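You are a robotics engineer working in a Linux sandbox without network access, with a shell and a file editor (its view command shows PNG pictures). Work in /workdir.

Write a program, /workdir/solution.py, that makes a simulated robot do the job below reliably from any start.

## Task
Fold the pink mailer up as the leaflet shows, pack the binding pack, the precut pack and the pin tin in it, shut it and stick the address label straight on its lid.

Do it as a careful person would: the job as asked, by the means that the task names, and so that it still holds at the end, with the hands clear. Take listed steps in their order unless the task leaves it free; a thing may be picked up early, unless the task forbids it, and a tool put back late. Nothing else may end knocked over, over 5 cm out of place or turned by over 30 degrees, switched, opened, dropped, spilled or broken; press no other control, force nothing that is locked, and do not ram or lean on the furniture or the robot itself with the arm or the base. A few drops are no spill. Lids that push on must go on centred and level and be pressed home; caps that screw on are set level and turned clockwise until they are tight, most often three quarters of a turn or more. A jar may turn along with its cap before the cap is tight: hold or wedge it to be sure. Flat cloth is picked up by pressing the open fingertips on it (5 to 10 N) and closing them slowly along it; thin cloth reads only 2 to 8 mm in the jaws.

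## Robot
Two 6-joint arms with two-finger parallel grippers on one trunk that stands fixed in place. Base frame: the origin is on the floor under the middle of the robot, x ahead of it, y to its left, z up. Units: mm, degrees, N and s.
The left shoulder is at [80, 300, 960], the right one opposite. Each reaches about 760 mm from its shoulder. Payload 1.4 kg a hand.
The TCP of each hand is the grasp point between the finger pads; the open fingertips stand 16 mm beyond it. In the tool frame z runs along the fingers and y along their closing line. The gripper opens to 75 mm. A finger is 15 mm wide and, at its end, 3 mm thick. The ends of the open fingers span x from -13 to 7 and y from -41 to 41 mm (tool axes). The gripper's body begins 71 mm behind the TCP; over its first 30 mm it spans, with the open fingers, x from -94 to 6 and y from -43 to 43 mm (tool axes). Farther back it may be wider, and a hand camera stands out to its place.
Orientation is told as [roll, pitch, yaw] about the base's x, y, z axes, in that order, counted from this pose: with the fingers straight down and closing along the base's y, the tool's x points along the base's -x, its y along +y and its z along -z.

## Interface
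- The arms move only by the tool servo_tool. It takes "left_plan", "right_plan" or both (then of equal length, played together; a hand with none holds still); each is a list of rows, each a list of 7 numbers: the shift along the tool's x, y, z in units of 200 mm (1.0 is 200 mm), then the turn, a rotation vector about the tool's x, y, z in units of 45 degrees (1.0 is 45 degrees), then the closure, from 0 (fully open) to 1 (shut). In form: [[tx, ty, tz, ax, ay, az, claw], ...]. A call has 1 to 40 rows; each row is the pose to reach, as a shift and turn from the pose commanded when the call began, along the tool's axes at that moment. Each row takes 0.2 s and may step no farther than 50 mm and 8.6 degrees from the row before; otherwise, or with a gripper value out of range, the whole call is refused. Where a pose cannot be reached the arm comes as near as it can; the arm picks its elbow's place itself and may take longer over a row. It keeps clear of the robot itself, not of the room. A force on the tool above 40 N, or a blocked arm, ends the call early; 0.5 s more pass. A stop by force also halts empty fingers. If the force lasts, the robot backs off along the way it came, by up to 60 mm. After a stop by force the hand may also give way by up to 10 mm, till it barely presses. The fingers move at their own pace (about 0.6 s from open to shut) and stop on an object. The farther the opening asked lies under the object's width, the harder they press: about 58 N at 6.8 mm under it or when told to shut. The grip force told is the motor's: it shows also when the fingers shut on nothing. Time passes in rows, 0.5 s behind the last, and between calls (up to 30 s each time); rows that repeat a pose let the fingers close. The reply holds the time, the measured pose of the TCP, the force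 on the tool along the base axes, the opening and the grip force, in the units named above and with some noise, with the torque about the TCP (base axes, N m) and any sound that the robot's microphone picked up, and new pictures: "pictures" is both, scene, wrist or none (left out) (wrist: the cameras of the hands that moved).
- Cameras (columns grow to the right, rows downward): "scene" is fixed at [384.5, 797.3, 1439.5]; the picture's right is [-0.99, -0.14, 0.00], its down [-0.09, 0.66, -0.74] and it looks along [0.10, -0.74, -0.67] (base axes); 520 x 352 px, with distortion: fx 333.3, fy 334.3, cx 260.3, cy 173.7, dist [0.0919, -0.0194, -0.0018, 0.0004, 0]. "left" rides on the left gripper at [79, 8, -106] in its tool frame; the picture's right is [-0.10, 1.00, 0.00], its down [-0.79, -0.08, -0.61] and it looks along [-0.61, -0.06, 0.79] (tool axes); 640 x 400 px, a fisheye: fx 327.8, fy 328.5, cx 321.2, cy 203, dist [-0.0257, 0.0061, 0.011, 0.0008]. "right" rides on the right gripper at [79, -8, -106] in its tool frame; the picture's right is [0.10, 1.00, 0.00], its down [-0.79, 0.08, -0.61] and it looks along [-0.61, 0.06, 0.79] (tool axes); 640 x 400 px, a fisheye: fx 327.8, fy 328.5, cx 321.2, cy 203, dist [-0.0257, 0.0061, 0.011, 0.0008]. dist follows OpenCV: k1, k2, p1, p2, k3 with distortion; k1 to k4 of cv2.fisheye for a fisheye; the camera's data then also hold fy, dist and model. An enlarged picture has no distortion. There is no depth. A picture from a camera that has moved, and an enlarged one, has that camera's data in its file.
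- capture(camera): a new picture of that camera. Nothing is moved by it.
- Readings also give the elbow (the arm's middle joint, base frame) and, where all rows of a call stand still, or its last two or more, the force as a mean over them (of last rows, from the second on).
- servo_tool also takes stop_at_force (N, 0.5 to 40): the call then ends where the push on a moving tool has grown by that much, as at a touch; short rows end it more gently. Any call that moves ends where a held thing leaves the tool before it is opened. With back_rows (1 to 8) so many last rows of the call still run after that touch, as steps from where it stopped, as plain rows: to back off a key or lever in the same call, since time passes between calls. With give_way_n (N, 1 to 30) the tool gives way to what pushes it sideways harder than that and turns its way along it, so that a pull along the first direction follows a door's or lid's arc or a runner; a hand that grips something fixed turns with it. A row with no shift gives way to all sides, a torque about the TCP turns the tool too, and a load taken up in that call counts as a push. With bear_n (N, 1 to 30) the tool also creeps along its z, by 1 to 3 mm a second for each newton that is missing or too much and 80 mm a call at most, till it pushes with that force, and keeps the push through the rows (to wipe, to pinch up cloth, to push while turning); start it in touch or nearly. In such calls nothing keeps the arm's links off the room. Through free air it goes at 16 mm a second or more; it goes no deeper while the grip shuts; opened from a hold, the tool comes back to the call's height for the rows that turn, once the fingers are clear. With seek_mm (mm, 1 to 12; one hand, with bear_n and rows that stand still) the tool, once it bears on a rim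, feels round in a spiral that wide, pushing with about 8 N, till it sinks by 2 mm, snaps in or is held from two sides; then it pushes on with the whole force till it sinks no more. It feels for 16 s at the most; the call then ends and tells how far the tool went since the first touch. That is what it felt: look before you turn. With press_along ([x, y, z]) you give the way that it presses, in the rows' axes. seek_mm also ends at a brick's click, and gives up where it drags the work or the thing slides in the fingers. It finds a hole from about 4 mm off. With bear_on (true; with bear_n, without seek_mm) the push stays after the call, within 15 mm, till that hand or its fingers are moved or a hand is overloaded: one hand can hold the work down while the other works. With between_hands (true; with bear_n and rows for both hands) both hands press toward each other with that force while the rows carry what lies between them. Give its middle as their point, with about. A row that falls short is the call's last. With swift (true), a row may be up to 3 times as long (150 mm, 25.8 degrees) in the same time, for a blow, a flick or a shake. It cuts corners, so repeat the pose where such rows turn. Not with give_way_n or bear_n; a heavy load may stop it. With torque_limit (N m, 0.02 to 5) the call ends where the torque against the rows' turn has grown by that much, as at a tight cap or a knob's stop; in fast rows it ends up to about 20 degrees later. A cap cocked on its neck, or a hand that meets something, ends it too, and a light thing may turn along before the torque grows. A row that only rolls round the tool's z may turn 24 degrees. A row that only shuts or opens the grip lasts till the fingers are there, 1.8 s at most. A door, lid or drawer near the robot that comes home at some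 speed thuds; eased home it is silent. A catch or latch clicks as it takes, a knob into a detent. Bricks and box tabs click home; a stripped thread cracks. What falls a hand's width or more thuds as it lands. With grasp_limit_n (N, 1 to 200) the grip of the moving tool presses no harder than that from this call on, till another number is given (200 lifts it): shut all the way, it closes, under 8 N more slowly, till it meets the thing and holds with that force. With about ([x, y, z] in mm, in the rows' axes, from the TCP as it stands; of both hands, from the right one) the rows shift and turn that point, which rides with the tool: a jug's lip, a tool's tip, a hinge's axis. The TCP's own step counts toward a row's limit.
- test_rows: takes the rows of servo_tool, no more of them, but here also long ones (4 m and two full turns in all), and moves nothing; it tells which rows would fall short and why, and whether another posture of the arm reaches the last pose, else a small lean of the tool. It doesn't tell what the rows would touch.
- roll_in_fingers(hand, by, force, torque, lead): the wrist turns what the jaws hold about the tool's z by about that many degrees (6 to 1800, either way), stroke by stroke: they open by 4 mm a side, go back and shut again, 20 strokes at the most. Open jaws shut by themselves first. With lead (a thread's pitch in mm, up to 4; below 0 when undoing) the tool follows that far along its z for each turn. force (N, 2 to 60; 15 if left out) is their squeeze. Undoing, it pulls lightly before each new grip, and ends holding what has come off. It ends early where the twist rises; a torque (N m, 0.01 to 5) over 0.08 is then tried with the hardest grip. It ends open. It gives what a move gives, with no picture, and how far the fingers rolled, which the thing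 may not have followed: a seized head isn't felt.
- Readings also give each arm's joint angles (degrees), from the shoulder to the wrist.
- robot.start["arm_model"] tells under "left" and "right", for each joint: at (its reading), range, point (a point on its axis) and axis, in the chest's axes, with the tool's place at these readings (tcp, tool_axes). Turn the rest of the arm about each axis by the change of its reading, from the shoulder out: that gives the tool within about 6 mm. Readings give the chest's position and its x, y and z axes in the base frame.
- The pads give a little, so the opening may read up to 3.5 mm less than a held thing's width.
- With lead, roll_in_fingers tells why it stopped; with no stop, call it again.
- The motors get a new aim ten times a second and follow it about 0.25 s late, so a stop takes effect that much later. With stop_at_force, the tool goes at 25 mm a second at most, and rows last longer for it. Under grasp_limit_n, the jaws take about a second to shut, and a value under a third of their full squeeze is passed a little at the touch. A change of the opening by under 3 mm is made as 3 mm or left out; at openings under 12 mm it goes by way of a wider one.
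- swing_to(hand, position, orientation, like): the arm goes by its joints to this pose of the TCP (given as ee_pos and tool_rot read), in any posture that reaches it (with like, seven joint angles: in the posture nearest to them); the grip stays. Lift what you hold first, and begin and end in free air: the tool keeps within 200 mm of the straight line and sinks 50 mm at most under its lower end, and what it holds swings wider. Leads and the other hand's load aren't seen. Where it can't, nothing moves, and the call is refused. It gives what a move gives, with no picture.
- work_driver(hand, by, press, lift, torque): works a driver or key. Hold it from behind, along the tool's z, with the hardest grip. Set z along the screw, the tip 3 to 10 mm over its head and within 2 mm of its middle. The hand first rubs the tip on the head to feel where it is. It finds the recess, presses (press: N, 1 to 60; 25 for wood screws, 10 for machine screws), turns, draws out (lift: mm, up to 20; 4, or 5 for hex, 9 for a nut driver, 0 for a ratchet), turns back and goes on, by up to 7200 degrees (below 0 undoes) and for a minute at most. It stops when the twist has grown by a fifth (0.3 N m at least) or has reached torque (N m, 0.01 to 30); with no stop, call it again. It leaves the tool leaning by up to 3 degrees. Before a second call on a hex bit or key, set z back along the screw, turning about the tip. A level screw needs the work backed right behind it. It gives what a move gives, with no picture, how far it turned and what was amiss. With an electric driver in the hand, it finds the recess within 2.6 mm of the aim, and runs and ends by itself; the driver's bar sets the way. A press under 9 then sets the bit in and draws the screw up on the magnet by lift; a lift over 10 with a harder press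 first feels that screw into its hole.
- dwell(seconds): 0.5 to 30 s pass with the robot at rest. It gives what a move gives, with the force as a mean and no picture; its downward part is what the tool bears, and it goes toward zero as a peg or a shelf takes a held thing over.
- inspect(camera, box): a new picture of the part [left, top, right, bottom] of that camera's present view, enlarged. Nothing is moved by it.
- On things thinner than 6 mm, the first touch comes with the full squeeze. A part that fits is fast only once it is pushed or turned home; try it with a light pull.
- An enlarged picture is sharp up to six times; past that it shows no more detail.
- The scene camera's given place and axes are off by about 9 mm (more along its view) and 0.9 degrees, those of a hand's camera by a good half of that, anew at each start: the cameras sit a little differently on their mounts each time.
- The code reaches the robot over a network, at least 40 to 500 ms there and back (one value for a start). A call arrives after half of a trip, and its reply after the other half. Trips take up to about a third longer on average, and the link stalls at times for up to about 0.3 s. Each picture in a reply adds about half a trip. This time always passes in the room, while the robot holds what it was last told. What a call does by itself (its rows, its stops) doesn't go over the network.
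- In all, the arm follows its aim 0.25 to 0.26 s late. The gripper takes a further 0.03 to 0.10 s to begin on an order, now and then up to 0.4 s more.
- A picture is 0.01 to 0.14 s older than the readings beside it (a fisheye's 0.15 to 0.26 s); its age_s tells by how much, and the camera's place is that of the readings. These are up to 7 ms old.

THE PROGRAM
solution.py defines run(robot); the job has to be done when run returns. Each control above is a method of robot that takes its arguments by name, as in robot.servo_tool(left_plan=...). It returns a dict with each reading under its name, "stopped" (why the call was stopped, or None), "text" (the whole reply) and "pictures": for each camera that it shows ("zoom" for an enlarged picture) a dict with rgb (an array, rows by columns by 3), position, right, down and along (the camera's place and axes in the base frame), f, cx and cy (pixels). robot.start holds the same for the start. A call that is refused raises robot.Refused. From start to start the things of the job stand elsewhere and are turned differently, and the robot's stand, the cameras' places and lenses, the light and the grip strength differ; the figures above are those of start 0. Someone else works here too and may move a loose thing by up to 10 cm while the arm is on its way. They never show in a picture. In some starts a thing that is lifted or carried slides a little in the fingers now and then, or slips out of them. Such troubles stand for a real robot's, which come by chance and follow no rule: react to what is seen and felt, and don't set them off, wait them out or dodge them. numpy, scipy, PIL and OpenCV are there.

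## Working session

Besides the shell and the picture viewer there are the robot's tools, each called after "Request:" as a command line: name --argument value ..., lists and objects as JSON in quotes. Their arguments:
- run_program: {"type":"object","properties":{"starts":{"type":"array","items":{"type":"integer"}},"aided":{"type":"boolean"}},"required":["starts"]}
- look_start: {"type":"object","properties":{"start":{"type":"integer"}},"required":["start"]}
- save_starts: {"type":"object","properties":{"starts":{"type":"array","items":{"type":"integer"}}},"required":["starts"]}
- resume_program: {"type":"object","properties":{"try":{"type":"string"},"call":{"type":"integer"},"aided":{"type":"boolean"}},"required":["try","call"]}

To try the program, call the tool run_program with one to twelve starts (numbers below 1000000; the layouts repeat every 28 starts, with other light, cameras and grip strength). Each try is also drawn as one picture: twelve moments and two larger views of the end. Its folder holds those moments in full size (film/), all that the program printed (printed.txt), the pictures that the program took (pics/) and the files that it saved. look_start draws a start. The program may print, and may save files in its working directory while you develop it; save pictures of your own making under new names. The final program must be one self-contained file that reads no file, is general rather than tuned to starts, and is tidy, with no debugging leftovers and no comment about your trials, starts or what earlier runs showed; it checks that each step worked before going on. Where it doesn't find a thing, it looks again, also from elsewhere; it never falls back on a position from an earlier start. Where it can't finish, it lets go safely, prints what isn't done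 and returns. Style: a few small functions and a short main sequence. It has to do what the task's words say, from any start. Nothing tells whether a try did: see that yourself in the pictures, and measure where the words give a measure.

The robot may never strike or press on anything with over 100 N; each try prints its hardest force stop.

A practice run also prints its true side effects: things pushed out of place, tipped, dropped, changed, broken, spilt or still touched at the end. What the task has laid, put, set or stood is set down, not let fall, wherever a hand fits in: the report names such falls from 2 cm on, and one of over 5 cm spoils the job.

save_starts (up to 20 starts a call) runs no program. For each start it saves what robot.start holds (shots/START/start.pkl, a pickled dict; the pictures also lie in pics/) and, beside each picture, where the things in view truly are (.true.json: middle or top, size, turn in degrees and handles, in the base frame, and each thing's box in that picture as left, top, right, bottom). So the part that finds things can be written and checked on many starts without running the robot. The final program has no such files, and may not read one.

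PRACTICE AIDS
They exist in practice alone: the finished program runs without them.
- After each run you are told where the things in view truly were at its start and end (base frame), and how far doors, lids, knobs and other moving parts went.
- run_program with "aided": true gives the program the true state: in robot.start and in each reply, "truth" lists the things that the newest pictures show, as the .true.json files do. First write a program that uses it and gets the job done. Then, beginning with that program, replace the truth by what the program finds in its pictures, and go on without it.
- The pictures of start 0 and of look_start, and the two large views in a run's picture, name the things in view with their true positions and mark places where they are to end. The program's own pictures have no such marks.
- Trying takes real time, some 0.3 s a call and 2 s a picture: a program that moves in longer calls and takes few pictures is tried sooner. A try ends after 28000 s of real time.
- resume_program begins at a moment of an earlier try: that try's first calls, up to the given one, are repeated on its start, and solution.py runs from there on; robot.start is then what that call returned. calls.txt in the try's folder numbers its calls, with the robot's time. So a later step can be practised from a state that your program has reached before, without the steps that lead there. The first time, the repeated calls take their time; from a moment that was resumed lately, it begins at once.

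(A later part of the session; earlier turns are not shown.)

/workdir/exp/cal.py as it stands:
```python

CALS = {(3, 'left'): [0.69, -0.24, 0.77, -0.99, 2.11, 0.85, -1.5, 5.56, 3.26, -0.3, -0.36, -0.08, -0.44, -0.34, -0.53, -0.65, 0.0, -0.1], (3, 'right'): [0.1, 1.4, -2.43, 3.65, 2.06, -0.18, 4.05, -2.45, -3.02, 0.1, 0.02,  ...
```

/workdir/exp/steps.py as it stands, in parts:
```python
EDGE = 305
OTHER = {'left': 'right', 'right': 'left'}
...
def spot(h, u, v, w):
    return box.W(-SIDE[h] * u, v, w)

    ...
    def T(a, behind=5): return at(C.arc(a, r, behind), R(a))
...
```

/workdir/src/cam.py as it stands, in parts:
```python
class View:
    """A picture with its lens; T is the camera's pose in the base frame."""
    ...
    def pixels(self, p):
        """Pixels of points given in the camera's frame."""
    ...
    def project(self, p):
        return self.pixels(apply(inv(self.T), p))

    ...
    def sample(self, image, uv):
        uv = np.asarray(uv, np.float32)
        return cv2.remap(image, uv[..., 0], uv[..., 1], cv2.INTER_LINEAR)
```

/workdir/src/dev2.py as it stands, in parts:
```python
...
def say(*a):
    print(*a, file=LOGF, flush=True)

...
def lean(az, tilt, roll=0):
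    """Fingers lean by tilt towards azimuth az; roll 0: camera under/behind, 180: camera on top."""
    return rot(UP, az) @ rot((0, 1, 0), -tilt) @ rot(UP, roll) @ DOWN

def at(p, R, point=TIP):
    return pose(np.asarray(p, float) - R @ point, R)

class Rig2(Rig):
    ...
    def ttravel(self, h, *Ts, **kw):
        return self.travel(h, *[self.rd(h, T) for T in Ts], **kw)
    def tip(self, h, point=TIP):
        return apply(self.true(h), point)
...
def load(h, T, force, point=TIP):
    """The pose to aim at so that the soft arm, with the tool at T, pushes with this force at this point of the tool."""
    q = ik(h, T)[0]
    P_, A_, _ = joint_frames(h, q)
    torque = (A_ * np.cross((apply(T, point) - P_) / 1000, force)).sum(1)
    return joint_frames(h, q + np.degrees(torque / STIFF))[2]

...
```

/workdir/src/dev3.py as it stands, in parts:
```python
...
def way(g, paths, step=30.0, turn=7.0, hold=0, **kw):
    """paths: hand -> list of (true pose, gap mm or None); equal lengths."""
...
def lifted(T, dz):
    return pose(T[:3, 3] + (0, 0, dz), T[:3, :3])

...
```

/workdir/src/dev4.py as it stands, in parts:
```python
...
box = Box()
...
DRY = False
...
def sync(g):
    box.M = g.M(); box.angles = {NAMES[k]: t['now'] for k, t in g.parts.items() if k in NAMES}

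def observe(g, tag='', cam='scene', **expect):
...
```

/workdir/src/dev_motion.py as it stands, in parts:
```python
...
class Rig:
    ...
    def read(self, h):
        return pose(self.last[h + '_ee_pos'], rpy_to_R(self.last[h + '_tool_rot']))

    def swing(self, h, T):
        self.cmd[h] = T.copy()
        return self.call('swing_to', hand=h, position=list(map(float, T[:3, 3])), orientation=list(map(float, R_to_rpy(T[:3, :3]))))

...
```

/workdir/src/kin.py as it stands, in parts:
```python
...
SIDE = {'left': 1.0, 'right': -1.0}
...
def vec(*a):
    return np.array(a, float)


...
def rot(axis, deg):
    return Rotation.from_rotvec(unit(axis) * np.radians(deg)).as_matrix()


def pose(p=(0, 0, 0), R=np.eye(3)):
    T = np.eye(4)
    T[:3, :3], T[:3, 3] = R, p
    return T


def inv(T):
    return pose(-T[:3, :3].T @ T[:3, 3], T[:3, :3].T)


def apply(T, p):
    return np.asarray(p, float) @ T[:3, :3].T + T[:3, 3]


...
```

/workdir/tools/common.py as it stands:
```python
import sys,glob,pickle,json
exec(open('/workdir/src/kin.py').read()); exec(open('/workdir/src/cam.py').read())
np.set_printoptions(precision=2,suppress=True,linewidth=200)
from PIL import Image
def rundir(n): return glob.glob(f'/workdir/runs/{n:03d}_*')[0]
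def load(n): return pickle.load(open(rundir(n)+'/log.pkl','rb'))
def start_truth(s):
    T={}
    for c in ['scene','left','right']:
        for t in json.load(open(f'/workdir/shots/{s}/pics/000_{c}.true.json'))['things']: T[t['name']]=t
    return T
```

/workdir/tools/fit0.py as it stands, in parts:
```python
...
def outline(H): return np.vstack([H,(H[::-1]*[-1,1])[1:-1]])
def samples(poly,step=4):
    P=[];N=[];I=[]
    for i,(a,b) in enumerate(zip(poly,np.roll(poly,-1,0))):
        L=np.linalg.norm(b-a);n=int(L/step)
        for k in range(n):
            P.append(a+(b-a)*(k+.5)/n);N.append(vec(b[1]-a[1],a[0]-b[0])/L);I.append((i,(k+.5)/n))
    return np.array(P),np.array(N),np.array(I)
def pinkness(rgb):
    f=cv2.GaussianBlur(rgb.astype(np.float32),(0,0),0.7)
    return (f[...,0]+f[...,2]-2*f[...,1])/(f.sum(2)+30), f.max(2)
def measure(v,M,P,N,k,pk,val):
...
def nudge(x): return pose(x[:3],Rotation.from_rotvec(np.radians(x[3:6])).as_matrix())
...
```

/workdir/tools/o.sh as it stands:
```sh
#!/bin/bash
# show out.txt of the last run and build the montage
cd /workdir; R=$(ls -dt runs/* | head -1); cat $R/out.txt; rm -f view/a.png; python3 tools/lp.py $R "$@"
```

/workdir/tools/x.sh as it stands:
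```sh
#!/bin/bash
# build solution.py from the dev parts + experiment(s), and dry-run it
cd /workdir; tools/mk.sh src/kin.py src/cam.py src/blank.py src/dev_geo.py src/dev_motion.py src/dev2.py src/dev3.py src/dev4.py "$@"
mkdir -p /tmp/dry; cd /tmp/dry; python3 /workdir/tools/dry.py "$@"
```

Request:
run_program --starts '[19]' --aided true

```text
start 19: the program ran to its end; ended at 166 s after 82 calls; force stops 0; side effects: none; picture: runs/029_start19/film.png
truly, at the start (base frame, mm): pink mailer middle [411.0, 90.0, 741.0], turned -89.0 degrees; binding pack middle [485.0, -311.0, 748.0], turned 176.0 degrees; pink mailer inside top [415.0, 90.0, 742.0], turned -89.0 degrees; precut pack middle [427.0, 412.0, 748.0], turned -58.0 degrees; pin tin middle [625.0, 305.0, 748.0], turned 48.0 degrees; address label middle [595.0, -123.0, 815.0], turned -109.0 degrees; pink mailer left front ear middle [321.0, 205.0, 741.0], turned to -0.0 degrees (shut 90.0, open 0.0); pink mailer right front ear middle [324.0, -28.0, 741.0], turned to -0.0 degrees (shut 90.0, open 0.0); pink mailer left outer wall middle [409.0, 214.0, 741.0], turned to -0.0 degrees (shut 90.0, open 0.0); pink mailer left wall top middle [409.0, 247.0, 741.0], turned to 0.0 degrees (shut 90.0, open 0.0); pink mailer right wall top middle [413.0, -68.0, 741.0], turned to 0.0 degrees (shut 90.0, open 0.0); pink mailer right inner wall middle [413.0, -101.0, 741.0], turned to 0.0 degrees (shut 90.0, open 0.0); pink mailer front wall middle [321.0, 88.0, 741.0], turned to 0.0 degrees (shut 90.0, open 0.0); pink mailer right outer wall middle [412.0, -35.0, 741.0], turned to -0.0 degrees (shut 90.0, open 0.0); pink mailer left inner wall middle [408.0, 280.0, 741.0], turned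 to 0.0 degrees (shut 90.0, open 0.0); pink mailer left back ear middle [497.0, 208.0, 741.0], turned to 0.0 degrees (shut 90.0, open 0.0)
truly, at the end (base frame, mm): pink mailer middle [414.0, 50.0, 741.0], turned -80.0 degrees; binding pack middle [485.0, -311.0, 748.0], turned 176.0 degrees; pink mailer inside top [418.0, 51.0, 742.0], turned -80.0 degrees; precut pack middle [427.0, 412.0, 748.0], turned -58.0 degrees; pin tin middle [625.0, 305.0, 748.0], turned 48.0 degrees; address label middle [595.0, -123.0, 815.0], turned -109.0 degrees; pink mailer right front ear middle [349.0, -80.0, 741.0], turned to -0.0 degrees (shut 90.0, open 0.0); pink mailer front wall middle [327.0, 34.0, 741.0], turned to 0.1 degrees (shut 90.0, open 0.0); pink mailer right outer wall middle [437.0, -72.0, 741.0], turned to 0.0 degrees (shut 90.0, open 0.0); pink mailer right wall top middle [443.0, -105.0, 741.0], turned to 0.1 degrees (shut 90.0, open 0.0); pink mailer left outer wall middle [392.0, 173.0, 741.0], turned to 0.0 degrees (shut 90.0, open 0.0); pink mailer left back ear middle [480.0, 181.0, 741.0], turned to 0.0 degrees (shut 90.0, open 0.0); pink mailer back wall middle [503.0, 66.0, 741.0], turned to -0.0 degrees (shut 90.0, open 0.0); pink mailer right inner wall middle [448.0, -137.0, 741.0], turned to -0.0 degrees (shut 90.0, open 0.0); pink mailer left wall top middle [386.0, 206.0, 741.0], turned to 0.1 degrees (shut 90.0, open 0.0); pink mailer right back ear middle [522.0, -49.0, 741.0], turned to 0.1 degrees (shut 90.0, open 0.0)
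truly, parts that move: pink mailer left front ear turns from 90 (shut) to 0 (open) degrees: -0 at the start, -0 to -0 on the way, 0 at the end; pink mailer right front ear turns from 90 (shut) to 0 (open) degrees: -0 at the start, -0 to -0 on the way, -0 at the end; pink mailer left outer wall turns from 90 (shut) to 0 (open) degrees: -0 at the start, -0 to -0 on the way, 0 at the end; pink mailer left wall top turns from 90 (shut) to 0 (open) degrees: 0 at the start, 0 to 0.1 on the way, 0.1 at the end; pink mailer right wall top turns from 90 (shut) to 0 (open) degrees: 0 at the start, 0 to 0.1 on the way, 0.1 at the end; pink mailer right inner wall turns from 90 (shut) to 0 (open) degrees: 0 at the start, 0 to 0 on the way, -0 at the end; pink mailer front wall turns from 90 (shut) to 0 (open) degrees: 0 at the start, 0 to 0.5 on the way, 0.1 at the end; pink mailer right outer wall turns from 90 (shut) to 0 (open) degrees: -0 at the start, -0 to -0 on the way, 0 at the end
```

```bash
cd /workdir && tools/o.sh 5 0.5
```

```text
    lag {'left': array([11.8, -8.2, -0. ]), 'right': array([-7.1, -8.3, -0. ])} {'left': [-1.3, 4.1, 5.9], 'right': [2.5, 4.8, 3.7]}
    lag {'left': array([-3.6, 17. , -0. ]), 'right': array([-5.3, -1.8,  0. ])} {'left': [-2.4, 1.4, 1.5], 'right': [2.0, 3.4, 6.9]}
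    lag {'left': array([-6.5, 15.2, -0. ]), 'right': array([-0.9,  4.4,  0. ])} {'left': [-0.6, -0.5, 4.0], 'right': [0.7, 3.0, 6.5]}
    lag {'left': array([-5.1, 12.5, -0. ]), 'right': array([-0.8,  3.9,  0. ])} {'left': [-2.5, -1.4, 4.2], 'right': [2.1, 2.7, 7.3]}
[11] slid 42 [392, 54, 741] -84 tilt 0 
    lag {'left': array([28.8, -4.7,  0. ]), 'right': array([-2., -2.,  0.])} {'left': [-7.8, 0.0, 8.5], 'right': [3.1, 5.1, 7.5]}
    lag {'left': array([-56.6,   8.4,  -0. ]), 'right': array([-1.6,  0.7,  0. ])} {'left': [-0.4, 0.0, -1.0], 'right': [-0.6, 3.6, 4.8]}
    lag {'left': array([-13.2,  -1.9,  -0. ]), 'right': array([-1.7,  1.1,  0. ])} {'left': [6.5, -1.9, 4.3], 'right': [-0.7, 4.2, 5.9]}
    lag {'left': array([-5.4, -0.6, -0. ]), 'right': array([-1.4,  2.5,  0. ])} {'left': [4.6, -1.2, 5.4], 'right': [-0.3, 2.9, 6.6]}
[22] slid 24 [386, 49, 741] -81 tilt 0 
    lag {'left': array([12.6, -2.9,  0. ]), 'right': array([ -3. , -10.7,  -0. ])} {'left': [-4.8, 1.0, 6.4], 'right': [0.6, -0.6, 2.1]}
    lag {'left': array([-31.4,   3.2,  -0. ]), 'right': array([-3.5, -9.9, -0. ])} {'left': [-1.6, 0.6, 0.1], 'right': [-0.9, -0.5, 4.2]}
    lag {'left': array([-16.1,   0.6,  -0. ]), 'right': array([-4.3, -7.4,  0. ])} {'left': [2.3, -0.1, 3.5], 'right': [1.8, 2.2, 4.7]}
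    lag {'left': array([-7.7,  1.4,  0. ]), 'right': array([-2.6, -4.8, -0. ])} {'left': [4.1, 0.2, 6.9], 'right': [0.8, 1.9, 5.0]}
[33] slid 38 [396, 51, 741] -81 tilt 0 
    lag {'left': array([ 3.8, -0.2, -0. ]), 'right': array([-6.2, -2.8,  0. ])} {'left': [-4.9, 0.2, 5.8], 'right': [5.1, -0.1, 6.1]}
    lag {'left': array([ 3.5, -0.3, -0. ]), 'right': array([-5.6, -2.4,  0. ])} {'left': [-4.4, -1.5, 4.5], 'right': [3.0, 1.0, 6.0]}
    lag {'left': array([ 2.9, -0.2, -0. ]), 'right': array([-4.4, -2.1,  0. ])} {'left': [-3.1, -0.9, 4.4], 'right': [4.7, 1.4, 5.4]}
    lag {'left': array([-25.9,   4.1,  -0. ]), 'right': array([ 6.5, -0.7,  0. ])} {'left': [-1.2, 1.1, 0.6], 'right': [4.0, 1.4, 8.1]}
[44] slid 28 [380, 50, 741] -80 tilt 0 
    lag {'left': array([ 1. , -1.3, -0. ]), 'right': array([-17.1,  -0.7,  -0. ])} {'left': [-2.8, 0.5, 3.2], 'right': [-1.0, -0.7, 0.8]}
    lag {'left': array([ 0.6, -1.2, -0. ]), 'right': array([-15. ,  -1.7,  -0. ])} {'left': [-3.2, 0.7, 5.3], 'right': [1.6, -0.5, 2.3]}
    lag {'left': array([ 0.6, -0.8, -0. ]), 'right': array([-12.8,  -0.7,  -0. ])} {'left': [-2.0, 1.5, 5.1], 'right': [3.5, 1.0, 4.0]}
    lag {'left': array([ 0.5, -0.9, -0. ]), 'right': array([-9.7, -0.6, -0. ])} {'left': [-2.7, -0.4, 4.9], 'right': [4.9, 0.1, 4.8]}
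[55] slid 45 [417, 51, 741] -82 tilt 0 
    lag {'left': array([-7.2,  0.7, -0. ]), 'right': array([-14.2,  -3.8,  -0. ])} {'left': [-2.8, 1.0, 2.7], 'right': [5.0, 0.0, 4.5]}
    lag {'left': array([-6.6,  1.2, -0. ]), 'right': array([-8.9, -3.4,  0. ])} {'left': [-1.6, 0.1, 5.1], 'right': [6.9, 0.5, 4.9]}
    lag {'left': array([-6.1,  1.1, -0. ]), 'right': array([-1.8, -2.7,  0. ])} {'left': [0.7, -0.4, 5.9], 'right': [5.3, 1.2, 6.8]}
    lag {'left': array([-5.5,  1.4, -0. ]), 'right': array([-0.5, -2.2,  0. ])} {'left': [1.0, -0.3, 6.2], 'right': [5.4, 1.5, 6.7]}
[66] slid 30 [410, 52, 741] -82 tilt 0 
[70] held [410, 52, 741] -82 tilt 0 
[75] peak [414, 51, 741] -80 tilt 0 
[78] free [414, 50, 741] -80 tilt 0 
[80] grip right tip [366.7 -21.1 773.6] aim [366.1 -21.4 772.4] F [-2.3, -0.7, 0.2] gap 0.0 []
[82] gripped [414, 50, 741] -80 tilt 0 
ABORT
10 (1470, 400)
```

View /workdir/view/a.png

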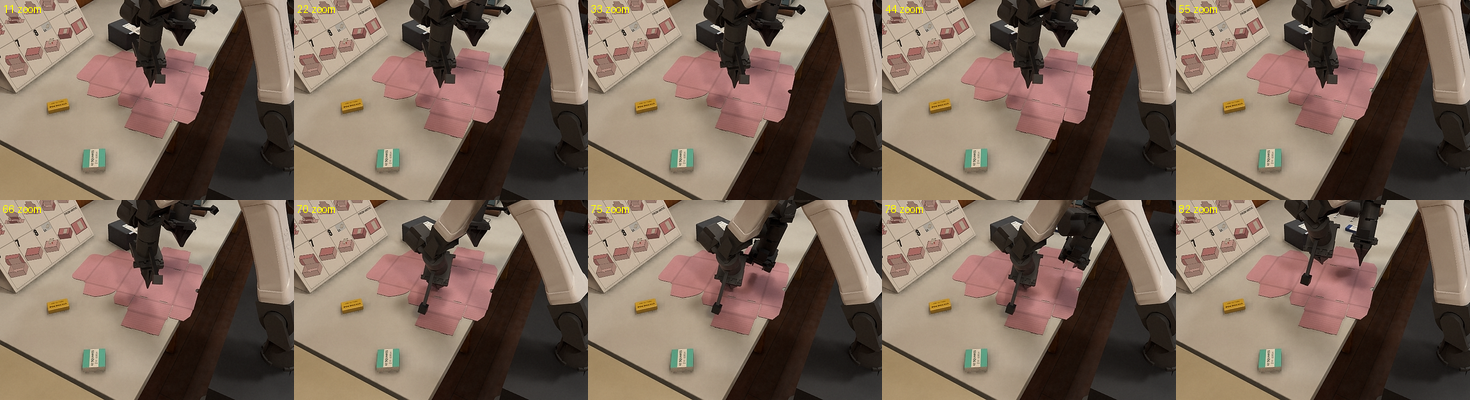

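```bash
cd /workdir
cat tools/fit0.py; cat tools/tops.py; cat tools/mkcal.py | head -70
```

```text
exec(open('/workdir/tools/common.py').read())
from scipy.optimize import least_squares
HALF=np.array([(0,-110),(7,-113),(10,-120),(91,-120),(91,-119),(124,-119),(143,-105),(143,-66),(138,-60.5),(93,-60.5),(93,-58.5),(155.4,-58.5),(155.4,-56.5),(220,-54),
 (220,54),(155.4,56.5),(155.4,58.5),(93,58.5),(93,60.5),(138,60.5),(143,66),(143,105),(124,119),(91,119),(88,122),(100,128),(115,141),(128,158),(137,178),(137,214),(85,232),(81,235),(80,275),(76,285),(66,290),(0,290)],float)
def outline(H): return np.vstack([H,(H[::-1]*[-1,1])[1:-1]])
def samples(poly,step=4):
    P=[];N=[];I=[]
    for i,(a,b) in enumerate(zip(poly,np.roll(poly,-1,0))):
        L=np.linalg.norm(b-a);n=int(L/step)
        for k in range(n):
            P.append(a+(b-a)*(k+.5)/n);N.append(vec(b[1]-a[1],a[0]-b[0])/L);I.append((i,(k+.5)/n))
    return np.array(P),np.array(N),np.array(I)
def pinkness(rgb):
    f=cv2.GaussianBlur(rgb.astype(np.float32),(0,0),0.7)
    return (f[...,0]+f[...,2]-2*f[...,1])/(f.sum(2)+30), f.max(2)
def measure(v,M,P,N,k,pk,val):
    P3=apply(M,np.c_[P,0*P[:,0]]);Q3=apply(M,np.c_[P+np.c_[-N[:,1],N[:,0]],0*P[:,0]])
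    a=v.project(P3);t=v.project(Q3)-a;t/=np.linalg.norm(t,axis=1)[:,None]
    n=np.c_[t[:,1],-t[:,0]];n*=np.sign(((v.project(apply(M,np.c_[P+N,0*P[:,0]]))-a)*n).sum(1))[:,None]
    s=np.arange(-k-2,k+2.01,.5);uv=a[:,None]+s[None,:,None]*n[:,None]
    pr=v.sample(pk,uv);vv=v.sample(val,uv)
    g=pr[:,:-8]-pr[:,8:];g2=pr[:,3:-5]-pr[:,5:-3]
    j=(g+g2).argmax(1);ii=np.arange(len(P));jj=np.clip(j,1,g.shape[1]-2)
    G=g+g2;den=G[ii,jj-1]-2*G[ii,jj]+G[ii,jj+1];off=0.5*(G[ii,jj-1]-G[ii,jj+1])/np.minimum(den,-1e-6)
    d=s[4:-4][jj]+.5*np.clip(off,-1,1)
    ok=(g[ii,j]>0.08)&(vv[ii,jj+8]>90)&(vv[ii,jj]>90)&(j==jj)&(a[:,0]>5)&(a[:,0]<v.rgb.shape[1]-5)&(a[:,1]>5)&(a[:,1]<v.rgb.shape[0]-5)
    return P3,a+d[:,None]*n,n,ok
def nudge(x): return pose(x[:3],Rotation.from_rotvec(np.radians(x[3:6])).as_matrix())
def fit(v,M,H=HALF):
    P,N,I=samples(outline(H));pk,val=pinkness(v.rgb)
    for k in (25,18,12,8,5,3,3):
        P3,m,n,ok=measure(v,M,P,N,k,pk,val);T0=v.T.copy()
        def res(x): return ((v.pixels(apply(inv(T0@nudge(x)),P3[ok]))-m[ok])*n[ok]).sum(1)
        o=least_squares(res,np.zeros(6),loss='cauchy',f_scale=max(k/5,.5));v.T=T0@nudge(o.x)
    return I[ok],m[ok],n[ok],np.median(abs(o.fun))
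def draw(v,M,H=HALF):
    P,N,I=samples(outline(H),2);im=v.rgb.copy()
    for p in v.project(apply(M,np.c_[P,0*P[:,0]])):
        if 0<=p[0]<im.shape[1]-1 and 0<=p[1]<im.shape[0]-1: im[int(p[1]+.5),int(p[0]+.5)]=(0,255,0)
    return im[::-1,::-1]
if __name__=='__main__':
    L=load(5);M=pose((418,45,742),rot((0,0,1),-67));ims=[];D=[]
    for n,name,kw,r,cmd in L:
        for h in SIDE:
            if h in (r.get('pictures') or {}) and n<25:
                v=View(r['pictures'][h]);T0=v.T.copy();I,m,nn,e=fit(v,M)
                tool=pose(r[h+'_ee_pos'],rpy_to_R(r[h+'_tool_rot']));E=v.T@inv(T0)
                print(n,h,len(I),round(e,2),'tcp err',apply(E,tool[:3,3])-tool[:3,3],'rot base',rotvec(E[:3,:3]),'rot tool',tool[:3,:3].T@rotvec(E[:3,:3]),np.delete(r[h+'_joint angles'],2))
                ims.append(draw(v,M))
    Image.fromarray(np.vstack([np.hstack(ims[i:i+3]) for i in (0,6)])).save('view/a.png')
exec(open('/workdir/tools/common.py').read())
import sys
ims=[]
for s in range(int(sys.argv[1]),int(sys.argv[2])):
    st=pickle.load(open(f'shots/{s}/start.pkl','rb'))
    v=View(st['pictures']['scene'])
    X,Y=np.meshgrid(np.arange(900,100,-3.2),np.arange(600,-600,-3.2),indexing='ij')
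    uv=v.project(np.stack([X,Y,X*0+740],-1))
    im=v.sample(v.rgb,uv).copy()
    px=lambda x,y:(int((600-y)/3.2),int((900-x)/3.2))
    for x in range(200,900,200): cv2.line(im,px(x,600),px(x,-600),(0,255,255),1); 
    for y in range(-400,500,200): cv2.line(im,px(900,y),px(100,y),(0,255,255) if y else (255,255,0),1)
    cv2.putText(im,str(s),(3,14),0,.5,(255,255,0),2)
    ims.append(im)
while len(ims)%4: ims.append(ims[0]*0)
cv2.imwrite('view/a.png',np.vstack([np.hstack(ims[i:i+4]) for i in range(0,len(ims),4)])[...,::-1])
exec(open('/workdir/tools/fit0.py').read().split("if __name__")[0])
D,H,ex=pickle.load(open('calib2.pkl','rb'))
out={}
for run in ('006_start3','006_start19'):
  for h in SIDE:
    S=[d for d in D if d['run']==run and d['h']==h]
    for d in S: d['q']=ik(h,d['tool'])[0]; d['C']=inv(d['tool'])@d['T0']
    Q0=vec(35,35,90,45,90,0)
    def res(x,raw=False):
        o=[]
        for d in S:
            T=joint_frames(h,d['q']+x[:6]+x[12:18]*np.radians(d['q']-Q0))[2]@d['C']@nudge(x[6:12])
            o.append(np.r_[apply(T@inv(d['C']),(0,0,0))-apply(d['v'].T@inv(d['C']),(0,0,0)),3*rotvec(T[:3,:3]@d['v'].T[:3,:3].T)])
        return np.array(o) if raw else np.r_[np.ravel(o),x/np.r_[[3]*6,[3]*3,[.7]*3,[1]*6]]
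    o=least_squares(res,np.zeros(18),max_nfev=5);r=res(o.x,True)
    print(run,h,r.std(0),o.x)
    out[int(run.split('start')[1]),h]=np.round(o.x,2).tolist()
    print(np.mean([d['C'] for d in S],0).round(4).tolist())
open('exp/cal.py','w').write('\nCALS = '+repr(out)+'\n')
```

```bash
cd /workdir && cat > tools/edges.py <<'E'
exec(open('/workdir/tools/fit0.py').read().split("if __name__")[0])
H=np.array([[0,-109.3],[8.7,-111.7],[10.4,-119.9],[90.6,-119.9],[88.5,-118.4],[119.6,-116.2],[144.5,-102.5],[144.8,-64.5],[139.4,-59.4],[93,-60.5],[93.1,-59.2],[156.1,-59.3],[155.2,-56.3],[220,-53.2],[220,53.2],[155,56.3],[156.2,59.1],[93.1,59.8],[93,60.5],[138.8,59.8],[144.8,64],[144.7,102.6],[121,116.3],[90.8,118.4],[88.1,122.1],[102.2,127.3],[116.2,138.5],[130.9,157.3],[138.7,172.6],[138.4,211.2],[86.3,229.7],[80.9,238.1],[80.5,273.6],[75.6,283.6],[64.9,291.2],[0,291.6]])
ims=[];E={}
for s in range(28):
    st=pickle.load(open(f'shots/{s}/start.pkl','rb')); m=start_truth(s)['pink mailer']
    M=pose((*m['centre'][:2],742),rot((0,0,1),m['yaw']))
    v=View(st['pictures']['scene']);T00=v.T.copy()
    P,N,I=samples(outline(H));pk,val=pinkness(v.rgb);x=np.zeros(6)
    for k in (12,8,5,3,3):
        P3,mm,n,ok=measure(v,M,P,N,k,pk,val)
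        def res(x): return np.r_[((v.pixels(apply(inv(T00@nudge(x)),P3[ok]))-mm[ok])*n[ok]).sum(1),x/[6,6,9,.6,.6,.6]*.5]
        x=least_squares(res,x,loss='cauchy',f_scale=max(k/5,.5)).x;v.T=T00@nudge(x)
    X,Y=np.meshgrid(np.arange(900,100,-1.0),np.arange(600,-600,-4.0),indexing='ij')
    im=v.sample(v.rgb,v.project(np.stack([X,Y,X*0+740],-1))).astype(float)
    g=im.sum(2); d=g[:-4]-g[4:]; prof=np.percentile(d[:,60:260],60,axis=1); prof[:450]=0
    e=X[2:-2,0][prof.argmax()];E[s]=e
    print(s,int(e),'mailer-edge',int(m['centre'][0]-e),'yaw',int(m['yaw']),'label-edge',int(start_truth(s)['address label']['centre'][0]-e),x.round(1))
    im=cv2.resize(im.astype(np.uint8),(300,200),interpolation=cv2.INTER_AREA);cv2.line(im,(0,int((900-e)/4)),(40,int((900-e)/4)),(0,255,0));cv2.putText(im,str(s),(3,14),0,.5,(255,255,0),2);ims.append(im)
while len(ims)%5: ims.append(ims[0]*0)
cv2.imwrite('view/a.png',np.vstack([np.hstack(ims[i:i+5]) for i in range(0,len(ims),5)])[...,::-1]);pickle.dump(E,open('edges.pkl','wb'))
E
python3 tools/edges.py
```

```text
0 375 mailer-edge 47 yaw -55 label-edge 210 [ 2.1  0.6 22.9  0.   0.4 -0.8]
1 201 mailer-edge 279 yaw 49 label-edge 283 [-8.  -0.9 26.6 -0.8 -0.   0. ]
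2 303 mailer-edge 141 yaw -124 label-edge 341 [ 7.2 -8.8 21.6 -0.8 -1.5 -0.9]
3 250 mailer-edge 168 yaw -67 label-edge 359 [ 2.9 -3.   4.5 -1.3  0.2  0. ]
4 151 mailer-edge 286 yaw -52 label-edge 543 [-4.1 -3.5  5.3  0.  -0.2  0.7]
5 348 mailer-edge 94 yaw -95 label-edge 320 [-8.4 -9.7 27.8 -1.  -0.8  0.8]
6 301 mailer-edge 115 yaw -96 label-edge 283 [  2.6  -6.3 -13.5   0.2  -0.5  -0.2]
7 249 mailer-edge 160 yaw -96 label-edge 345 [ 0.9 -3.1  6.1 -1.   0.3  0.4]
8 300 mailer-edge 187 yaw 42 label-edge 312 [ 1.7  3.7 -4.3  0.2  0.5  0.2]
9 202 mailer-edge 100 yaw -106 label-edge 300 [13.5  3.9  2.1  0.   0.4  0.4]
10 250 mailer-edge 133 yaw -122 label-edge 242 [ 3.1 -3.   8.3 -0.   1.  -0.5]
11 297 mailer-edge 129 yaw -119 label-edge 303 [-8.2 -0.  17.3  0.1  1.   0.2]
12 301 mailer-edge 123 yaw -65 label-edge 251 [  2.   -4.2 -21.   -0.   -0.8  -1.1]
13 150 mailer-edge 316 yaw -97 label-edge 481 [ -7.3 -13.8  14.2   0.8   0.1   0.2]
14 252 mailer-edge 243 yaw -156 label-edge 271 [10.7 -3.2 -0.6  0.4  0.2  0.4]
15 342 mailer-edge 109 yaw -79 label-edge 345 [ 1.6 13.2 -3.5 -0.3 -0.1 -0.7]
16 249 mailer-edge 241 yaw 142 label-edge 343 [ 3.6  1.4 14.1 -0.5 -0.1 -0.4]
17 351 mailer-edge 105 yaw -102 label-edge 351 [ 1.8 -0.3  5.2  0.1 -0.3 -0.4]
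18 250 mailer-edge 167 yaw -108 label-edge 365 [-0.2 -0.9  2.1 -0.8  0.4 -0. ]
19 301 mailer-edge 110 yaw -89 label-edge 294 [ -2.    1.9 -14.9   0.4  -0.9  -1. ]
20 250 mailer-edge 197 yaw -58 label-edge 215 [ 6.8 -5.6 12.2 -1.  -0.7 -1. ]
21 249 mailer-edge 131 yaw -72 label-edge 352 [  2.7 -14.1   4.8  -0.   -0.5   0.1]
22 300 mailer-edge 110 yaw -94 label-edge 341 [ 6.3 -0.8  6.7 -0.8 -0.1 -0.1]
23 244 mailer-edge 136 yaw -61 label-edge 250 [-1.   3.4 -5.9 -1.1  0.4 -0.1]
24 249 mailer-edge 169 yaw -96 label-edge 326 [-11.3  -5.    2.8   0.4   0.1   0.9]
25 148 mailer-edge 364 yaw 133 label-edge 555 [14.1  0.4  9.9  0.9 -0.3 -0.8]
26 200 mailer-edge 125 yaw -82 label-edge 311 [-10.2  -5.  -15.4  -0.    0.5  -0.5]
27 298 mailer-edge 123 yaw -65 label-edge 297 [ -5.    0.5 -10.4   0.5   0.1   0.7]
```

View /workdir/view/a.png

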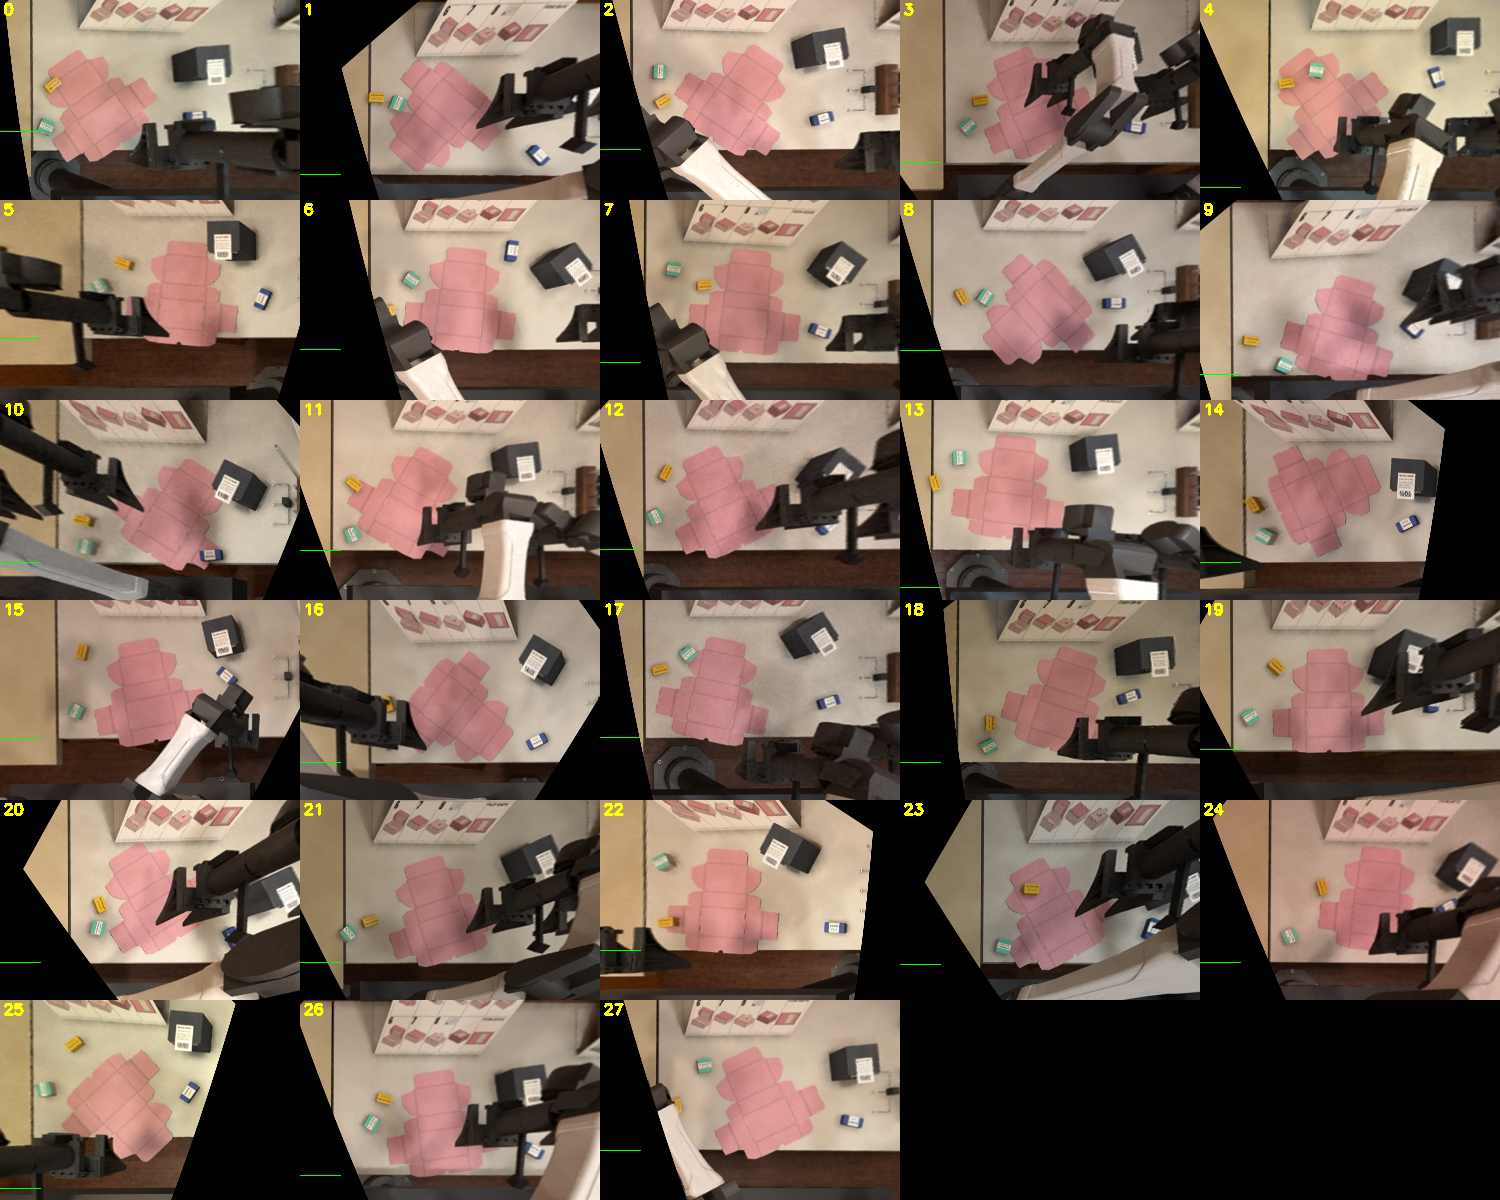

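```bash
cd /workdir
sed -i 's/^EDGE = 305/EDGE = 300/' exp/steps.py
cat > exp/e19.py <<'E'
def main(g):
    R = {h: lean(-40 * SIDE[h], 13, 0) for h in SIDE}
    down = [float(v) for v in R['left'].T @ (0, 0, -1)]
    for N in (3, 8):
        spots = {h: spot(h, 118, 88, 2) for h in SIDE}
        T = {h: at(spots[h], R[h]) for h in SIDE}
        for h in SIDE: g.ttravel(h, lifted(T[h], 50), claw=1)
        way(g, {h: [(lifted(T[h], 15), 0), (lifted(T[h], -2), 0)] for h in SIDE}, step=15)
        kw = dict(bear_n=N, press_along=down)
        way(g, {h: [(lifted(T[h], -2), 0)] for h in SIDE}, hold=8, **kw)
        say(g.last.get('text', '')[:600])
        M0 = box.M.copy(); t0 = {h: g.tip(h) for h in SIDE}; off = {h: vec(0, 0, -2) for h in SIDE}
        for dl, dr, n in (((15, 0), (15, 0), 3), ((-15, 0), (-15, 0), 5), ((0, -15), (0, -15), 4), ((0, 15), (0, 15), 5), ((15, 0), (-15, 0), 4)):
            for _ in range(n):
                off['left'] += (*dl, 0); off['right'] += (*dr, 0)
                way(g, {h: [(pose(off[h]) @ T[h], 0)] for h in SIDE}, step=4, hold=1, pictures='scene', **kw)
                if not DRY: sync(g)
                say(N, ' | '.join(f"cmd {off[h][:2]} tip {(g.tip(h) - t0[h])[:2]} card {(spot(h, 118, 88, 2) - spots[h])[:2]} F {g.last[h + '_wrist_force']}" for h in SIDE))
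        way(g, {h: [(pose(off[h] + (0, 0, 70)) @ T[h], 0)] for h in SIDE}, step=15)
        for h in SIDE:
            say('cmd-read', g.cmd[h][:3, 3] - g.read(h)[:3, 3]); g.swing(h, lifted(g.cmd[h], 30))
        observe(g, 'done')
E
tools/x.sh exp/steps.py exp/e19.py | grep '!!'
```

```text
   !! [2] line [7] right ik 5 q=[30. 65. 42. 63. 86. -9.]
   !! [3] line [8] right ik 6 q=[30. 66. 44. 60. 86. -9.]
   !! [5] line [16] right ik 2 q=[ 29.  74.  37.  59.  86. -10.]
   !! [6] line [16] right ik -2 q=[ 28.  82.  21.  67.  85. -11.]
```

Request:
run_program --starts '[19]' --aided true

```text
start 19: the program ran to its end; ended at 14 s after 6 calls; force stops 0; side effects: swap box right back ear is still touched; swap box left back ear is still touched; picture: runs/030_start19/film.png
truly, at the start (base frame, mm): pink mailer middle [411.0, 90.0, 741.0], turned -89.0 degrees; binding pack middle [485.0, -311.0, 748.0], turned 176.0 degrees; pink mailer inside top [415.0, 90.0, 742.0], turned -89.0 degrees; precut pack middle [427.0, 412.0, 748.0], turned -58.0 degrees; pin tin middle [625.0, 305.0, 748.0], turned 48.0 degrees; address label middle [595.0, -123.0, 815.0], turned -109.0 degrees; pink mailer left front ear middle [321.0, 205.0, 741.0], turned to -0.0 degrees (shut 90.0, open 0.0); pink mailer right front ear middle [324.0, -28.0, 741.0], turned to -0.0 degrees (shut 90.0, open 0.0); pink mailer left outer wall middle [409.0, 214.0, 741.0], turned to -0.0 degrees (shut 90.0, open 0.0); pink mailer left wall top middle [409.0, 247.0, 741.0], turned to 0.0 degrees (shut 90.0, open 0.0); pink mailer right wall top middle [413.0, -68.0, 741.0], turned to 0.0 degrees (shut 90.0, open 0.0); pink mailer right inner wall middle [413.0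, -101.0, 741.0], turned to 0.0 degrees (shut 90.0, open 0.0); pink mailer front wall middle [321.0, 88.0, 741.0], turned to 0.0 degrees (shut 90.0, open 0.0); pink mailer right outer wall middle [412.0, -35.0, 741.0], turned to -0.0 degrees (shut 90.0, open 0.0); pink mailer left inner wall middle [408.0, 280.0, 741.0], turned to 0.0 degrees (shut 90.0, open 0.0); pink mailer left back ear middle [497.0, 208.0, 741.0], turned to 0.0 degrees (shut 90.0, open 0.0)
truly, at the end (base frame, mm): pink mailer middle [435.0, 89.0, 741.0], turned -88.0 degrees; binding pack middle [485.0, -311.0, 748.0], turned 176.0 degrees; pink mailer inside top [439.0, 89.0, 742.0], turned -88.0 degrees; precut pack middle [427.0, 412.0, 748.0], turned -58.0 degrees; pin tin middle [625.0, 305.0, 748.0], turned 48.0 degrees; address label middle [595.0, -123.0, 815.0], turned -109.0 degrees; pink mailer left back ear middle [519.0, 209.0, 741.0], turned to -0.0 degrees (shut 90.0, open 0.0); pink mailer right back ear middle [526.0, -25.0, 741.0], turned to -0.0 degrees (shut 90.0, open 0.0); pink mailer right outer wall middle [439.0, -35.0, 741.0], turned to 0.0 degrees (shut 90.0, open 0.0); pink mailer left lid wing middle [610.0, 203.0, 741.0], turned to 0.0 degrees (shut 90.0, open 0.0); pink mailer left outer wall middle [431.0, 213.0, 741.0], turned to 0.0 degrees (shut 90.0, open 0.0); pink mailer right lid wing middle [617.0, -13.0, 741.0], turned to 0.0 degrees (shut 90.0, open 0.0); pink mailer right wall top middle [440.0, -69.0, 741.0], turned to -0.0 degrees (shut 90.0, open 0.0); pink mailer left wall top middle [429.0, 247.0, 741.0], turned to -0.0 degrees (shut 90.0, open 0.0); pink mailer right inner wall middle [441.0, -101.0, 741.0], turned to -0.0 degrees (shut 90.0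, open 0.0); pink mailer left inner wall middle [428.0, 280.0, 741.0], turned to -0.0 degrees (shut 90.0, open 0.0)
truly, parts that move: pink mailer left front ear turns from 90 (shut) to 0 (open) degrees: -0 at the start, -0 to -0 on the way, -0 at the end; pink mailer right front ear turns from 90 (shut) to 0 (open) degrees: -0 at the start, -0 to -0 on the way, -0 at the end; pink mailer left outer wall turns from 90 (shut) to 0 (open) degrees: -0 at the start, -0 to -0 on the way, 0 at the end; pink mailer left wall top turns from 90 (shut) to 0 (open) degrees: 0 at the start, 0 to 0 on the way, -0 at the end; pink mailer right wall top turns from 90 (shut) to 0 (open) degrees: 0 at the start, 0 to 0 on the way, -0 at the end; pink mailer right inner wall turns from 90 (shut) to 0 (open) degrees: 0 at the start, 0 to 0 on the way, -0 at the end; pink mailer front wall turns from 90 (shut) to 0 (open) degrees: 0 at the start, 0 to 0 on the way, 0 at the end; pink mailer right outer wall turns from 90 (shut) to 0 (open) degrees: -0 at the start, -0 to -0 on the way, 0 at the end
```

```bash
cd /workdir && cat $(ls -dt runs/* | head -1)/out.txt | sed 's/  */ /g; s/\[ /[/g; s/ \]/]/g'
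```

```text
time_s: 10.9
left_ee_pos: [500.2, 211.6, 756.8]
left_tool_rot: [0.4, -11.0, -41.1]
left_wrist_force: [-1.0, 0.2, 4.3]
left_mean force: [-1.0, 0.22, 4.13]
left_moment: [0.01, 0.02, -0.01]
left_finger_gap: 0.0
left_grip_force: 39.3
left_joint angles: [12.2, 51.2, 0.0, 82.0, 36.9, 85.0, -28.5]
left_elbow: [281.1, 252.1, 1125.2]
right_ee_pos: [499.8, -39.8, 757.9]
right_tool_rot: [2.3, -10.5, 39.6]
right_wrist_force: [-1.7, -1.9, 3.7]
right_mean force: [-2.03, -1.3, 3.68]
right_moment: [0.01, 0.0, -0.02]
right_finger_gap: 0.0
right_grip_force: 32.1
right_joint angles: [30.1, 68.6, 0.0, 47.6, 53.8,
3 cmd [15. 0.] tip [5.3 0.4] card [5. -1.] F [-3.9, 1.6, 5.2] | cmd [15. 0.] tip [6.9 0.4] card [5. -1.] F [-3.6, -0.7, 3.6]
3 cmd [30. 0.] tip [22.9 0.4] card [21.9 0.5] F [-3.4, -0.1, 3.5] | cmd [30. 0.] tip [24.7 2.4] card [26. 0.6] F [-2.3, -0.6, 3.8]
 UNREACH right [29.4 85.4 13.8 68. 87.6 -10.3] -7.5897099901000615
ABORT
```

```bash
cd /workdir && sed -i 's/118, 88, 2/124, 10, 2/g; s/for N in (3, 8)/for N in (2,)/; /get(.text/d' exp/e19.py && sed -i 's/((15, 0), (-15, 0), 4))/((15, 0), (-15, 0), 4), ((-4, 0), (-4, 0), 6))/' exp/e19.py && tools/x.sh exp/steps.py exp/e19.py | grep '!!\|UNR'
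```

```text
(no output)
```

Request:
run_program --starts '[19]' --aided true

```text
start 19: the program ran to its end; ended at 59 s after 35 calls; force stops 0; side effects: none; picture: runs/031_start19/film.png
truly, at the start (base frame, mm): pink mailer middle [411.0, 90.0, 741.0], turned -89.0 degrees; binding pack middle [485.0, -311.0, 748.0], turned 176.0 degrees; pink mailer inside top [415.0, 90.0, 742.0], turned -89.0 degrees; precut pack middle [427.0, 412.0, 748.0], turned -58.0 degrees; pin tin middle [625.0, 305.0, 748.0], turned 48.0 degrees; address label middle [595.0, -123.0, 815.0], turned -109.0 degrees; pink mailer left front ear middle [321.0, 205.0, 741.0], turned to -0.0 degrees (shut 90.0, open 0.0); pink mailer right front ear middle [324.0, -28.0, 741.0], turned to -0.0 degrees (shut 90.0, open 0.0); pink mailer left outer wall middle [409.0, 214.0, 741.0], turned to -0.0 degrees (shut 90.0, open 0.0); pink mailer left wall top middle [409.0, 247.0, 741.0], turned to 0.0 degrees (shut 90.0, open 0.0); pink mailer right wall top middle [413.0, -68.0, 741.0], turned to 0.0 degrees (shut 90.0, open 0.0); pink mailer right inner wall middle [413.0, -101.0, 741.0], turned to 0.0 degrees (shut 90.0, open 0.0); pink mailer front wall middle [321.0, 88.0, 741.0], turned to 0.0 degrees (shut 90.0, open 0.0); pink mailer right outer wall middle [412.0, -35.0, 741.0], turned to -0.0 degrees (shut 90.0, open 0.0); pink mailer left inner wall middle [408.0, 280.0, 741.0], turned to 0.0 degrees (shut 90.0, open 0.0); pink mailer left back ear middle [497.0, 208.0, 741.0], turned to 0.0 degrees (shut 90.0, open 0.0)
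truly, at the end (base frame, mm): pink mailer middle [376.0, 110.0, 741.0], turned -107.0 degrees; binding pack middle [485.0, -311.0, 748.0], turned 176.0 degrees; pink mailer inside top [379.0, 109.0, 742.0], turned -107.0 degrees; precut pack middle [427.0, 412.0, 748.0], turned -58.0 degrees; pin tin middle [625.0, 305.0, 748.0], turned 48.0 degrees; address label middle [595.0, -123.0, 815.0], turned -109.0 degrees; pink mailer left outer wall middle [412.0, 230.0, 741.0], turned to -0.0 degrees (shut 90.0, open 0.0); pink mailer left wall top middle [421.0, 261.0, 741.0], turned to 0.1 degrees (shut 90.0, open 0.0); pink mailer right wall top middle [330.0, -41.0, 741.0], turned to 0.1 degrees (shut 90.0, open 0.0); pink mailer right outer wall middle [339.0, -9.0, 741.0], turned to -0.0 degrees (shut 90.0, open 0.0); pink mailer right inner wall middle [320.0, -72.0, 741.0], turned to -0.0 degrees (shut 90.0, open 0.0); pink mailer left inner wall middle [431.0, 293.0, 741.0], turned to -0.0 degrees (shut 90.0, open 0.0); pink mailer right front ear middle [257.0, 24.0, 741.0], turned to 0.0 degrees (shut 90.0, open 0.0); pink mailer left back ear middle [494.0, 197.0, 741.0], turned to 0.0 degrees (shut 90.0, open 0.0); pink mailer left front ear middle [325.0, 248.0, 741.0], turned to 0.0 degrees (shut 90.0, open 0.0); pink mailer right back ear middle [426.0, -27.0, 741.0], turned to 0.0 degrees (shut 90.0, open 0.0)
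truly, parts that move: pink mailer left front ear turns from 90 (shut) to 0 (open) degrees: -0 at the start, -0 to -0 on the way, 0 at the end; pink mailer right front ear turns from 90 (shut) to 0 (open) degrees: -0 at the start, -0 to -0 on the way, 0 at the end; pink mailer left outer wall turns from 90 (shut) to 0 (open) degrees: -0 at the start, -0 to -0 on the way, -0 at the end; pink mailer left wall top turns from 90 (shut) to 0 (open) degrees: 0 at the start, 0 to 0.1 on the way, 0.1 at the end; pink mailer right wall top turns from 90 (shut) to 0 (open) degrees: 0 at the start, 0 to 0.1 on the way, 0.1 at the end; pink mailer right inner wall turns from 90 (shut) to 0 (open) degrees: 0 at the start, 0 to 0 on the way, -0 at the end; pink mailer front wall turns from 90 (shut) to 0 (open) degrees: 0 at the start, 0 to 0 on the way, 0 at the end; pink mailer right outer wall turns from 90 (shut) to 0 (open) degrees: -0 at the start, -0 to -0 on the way, -0 at the end
```

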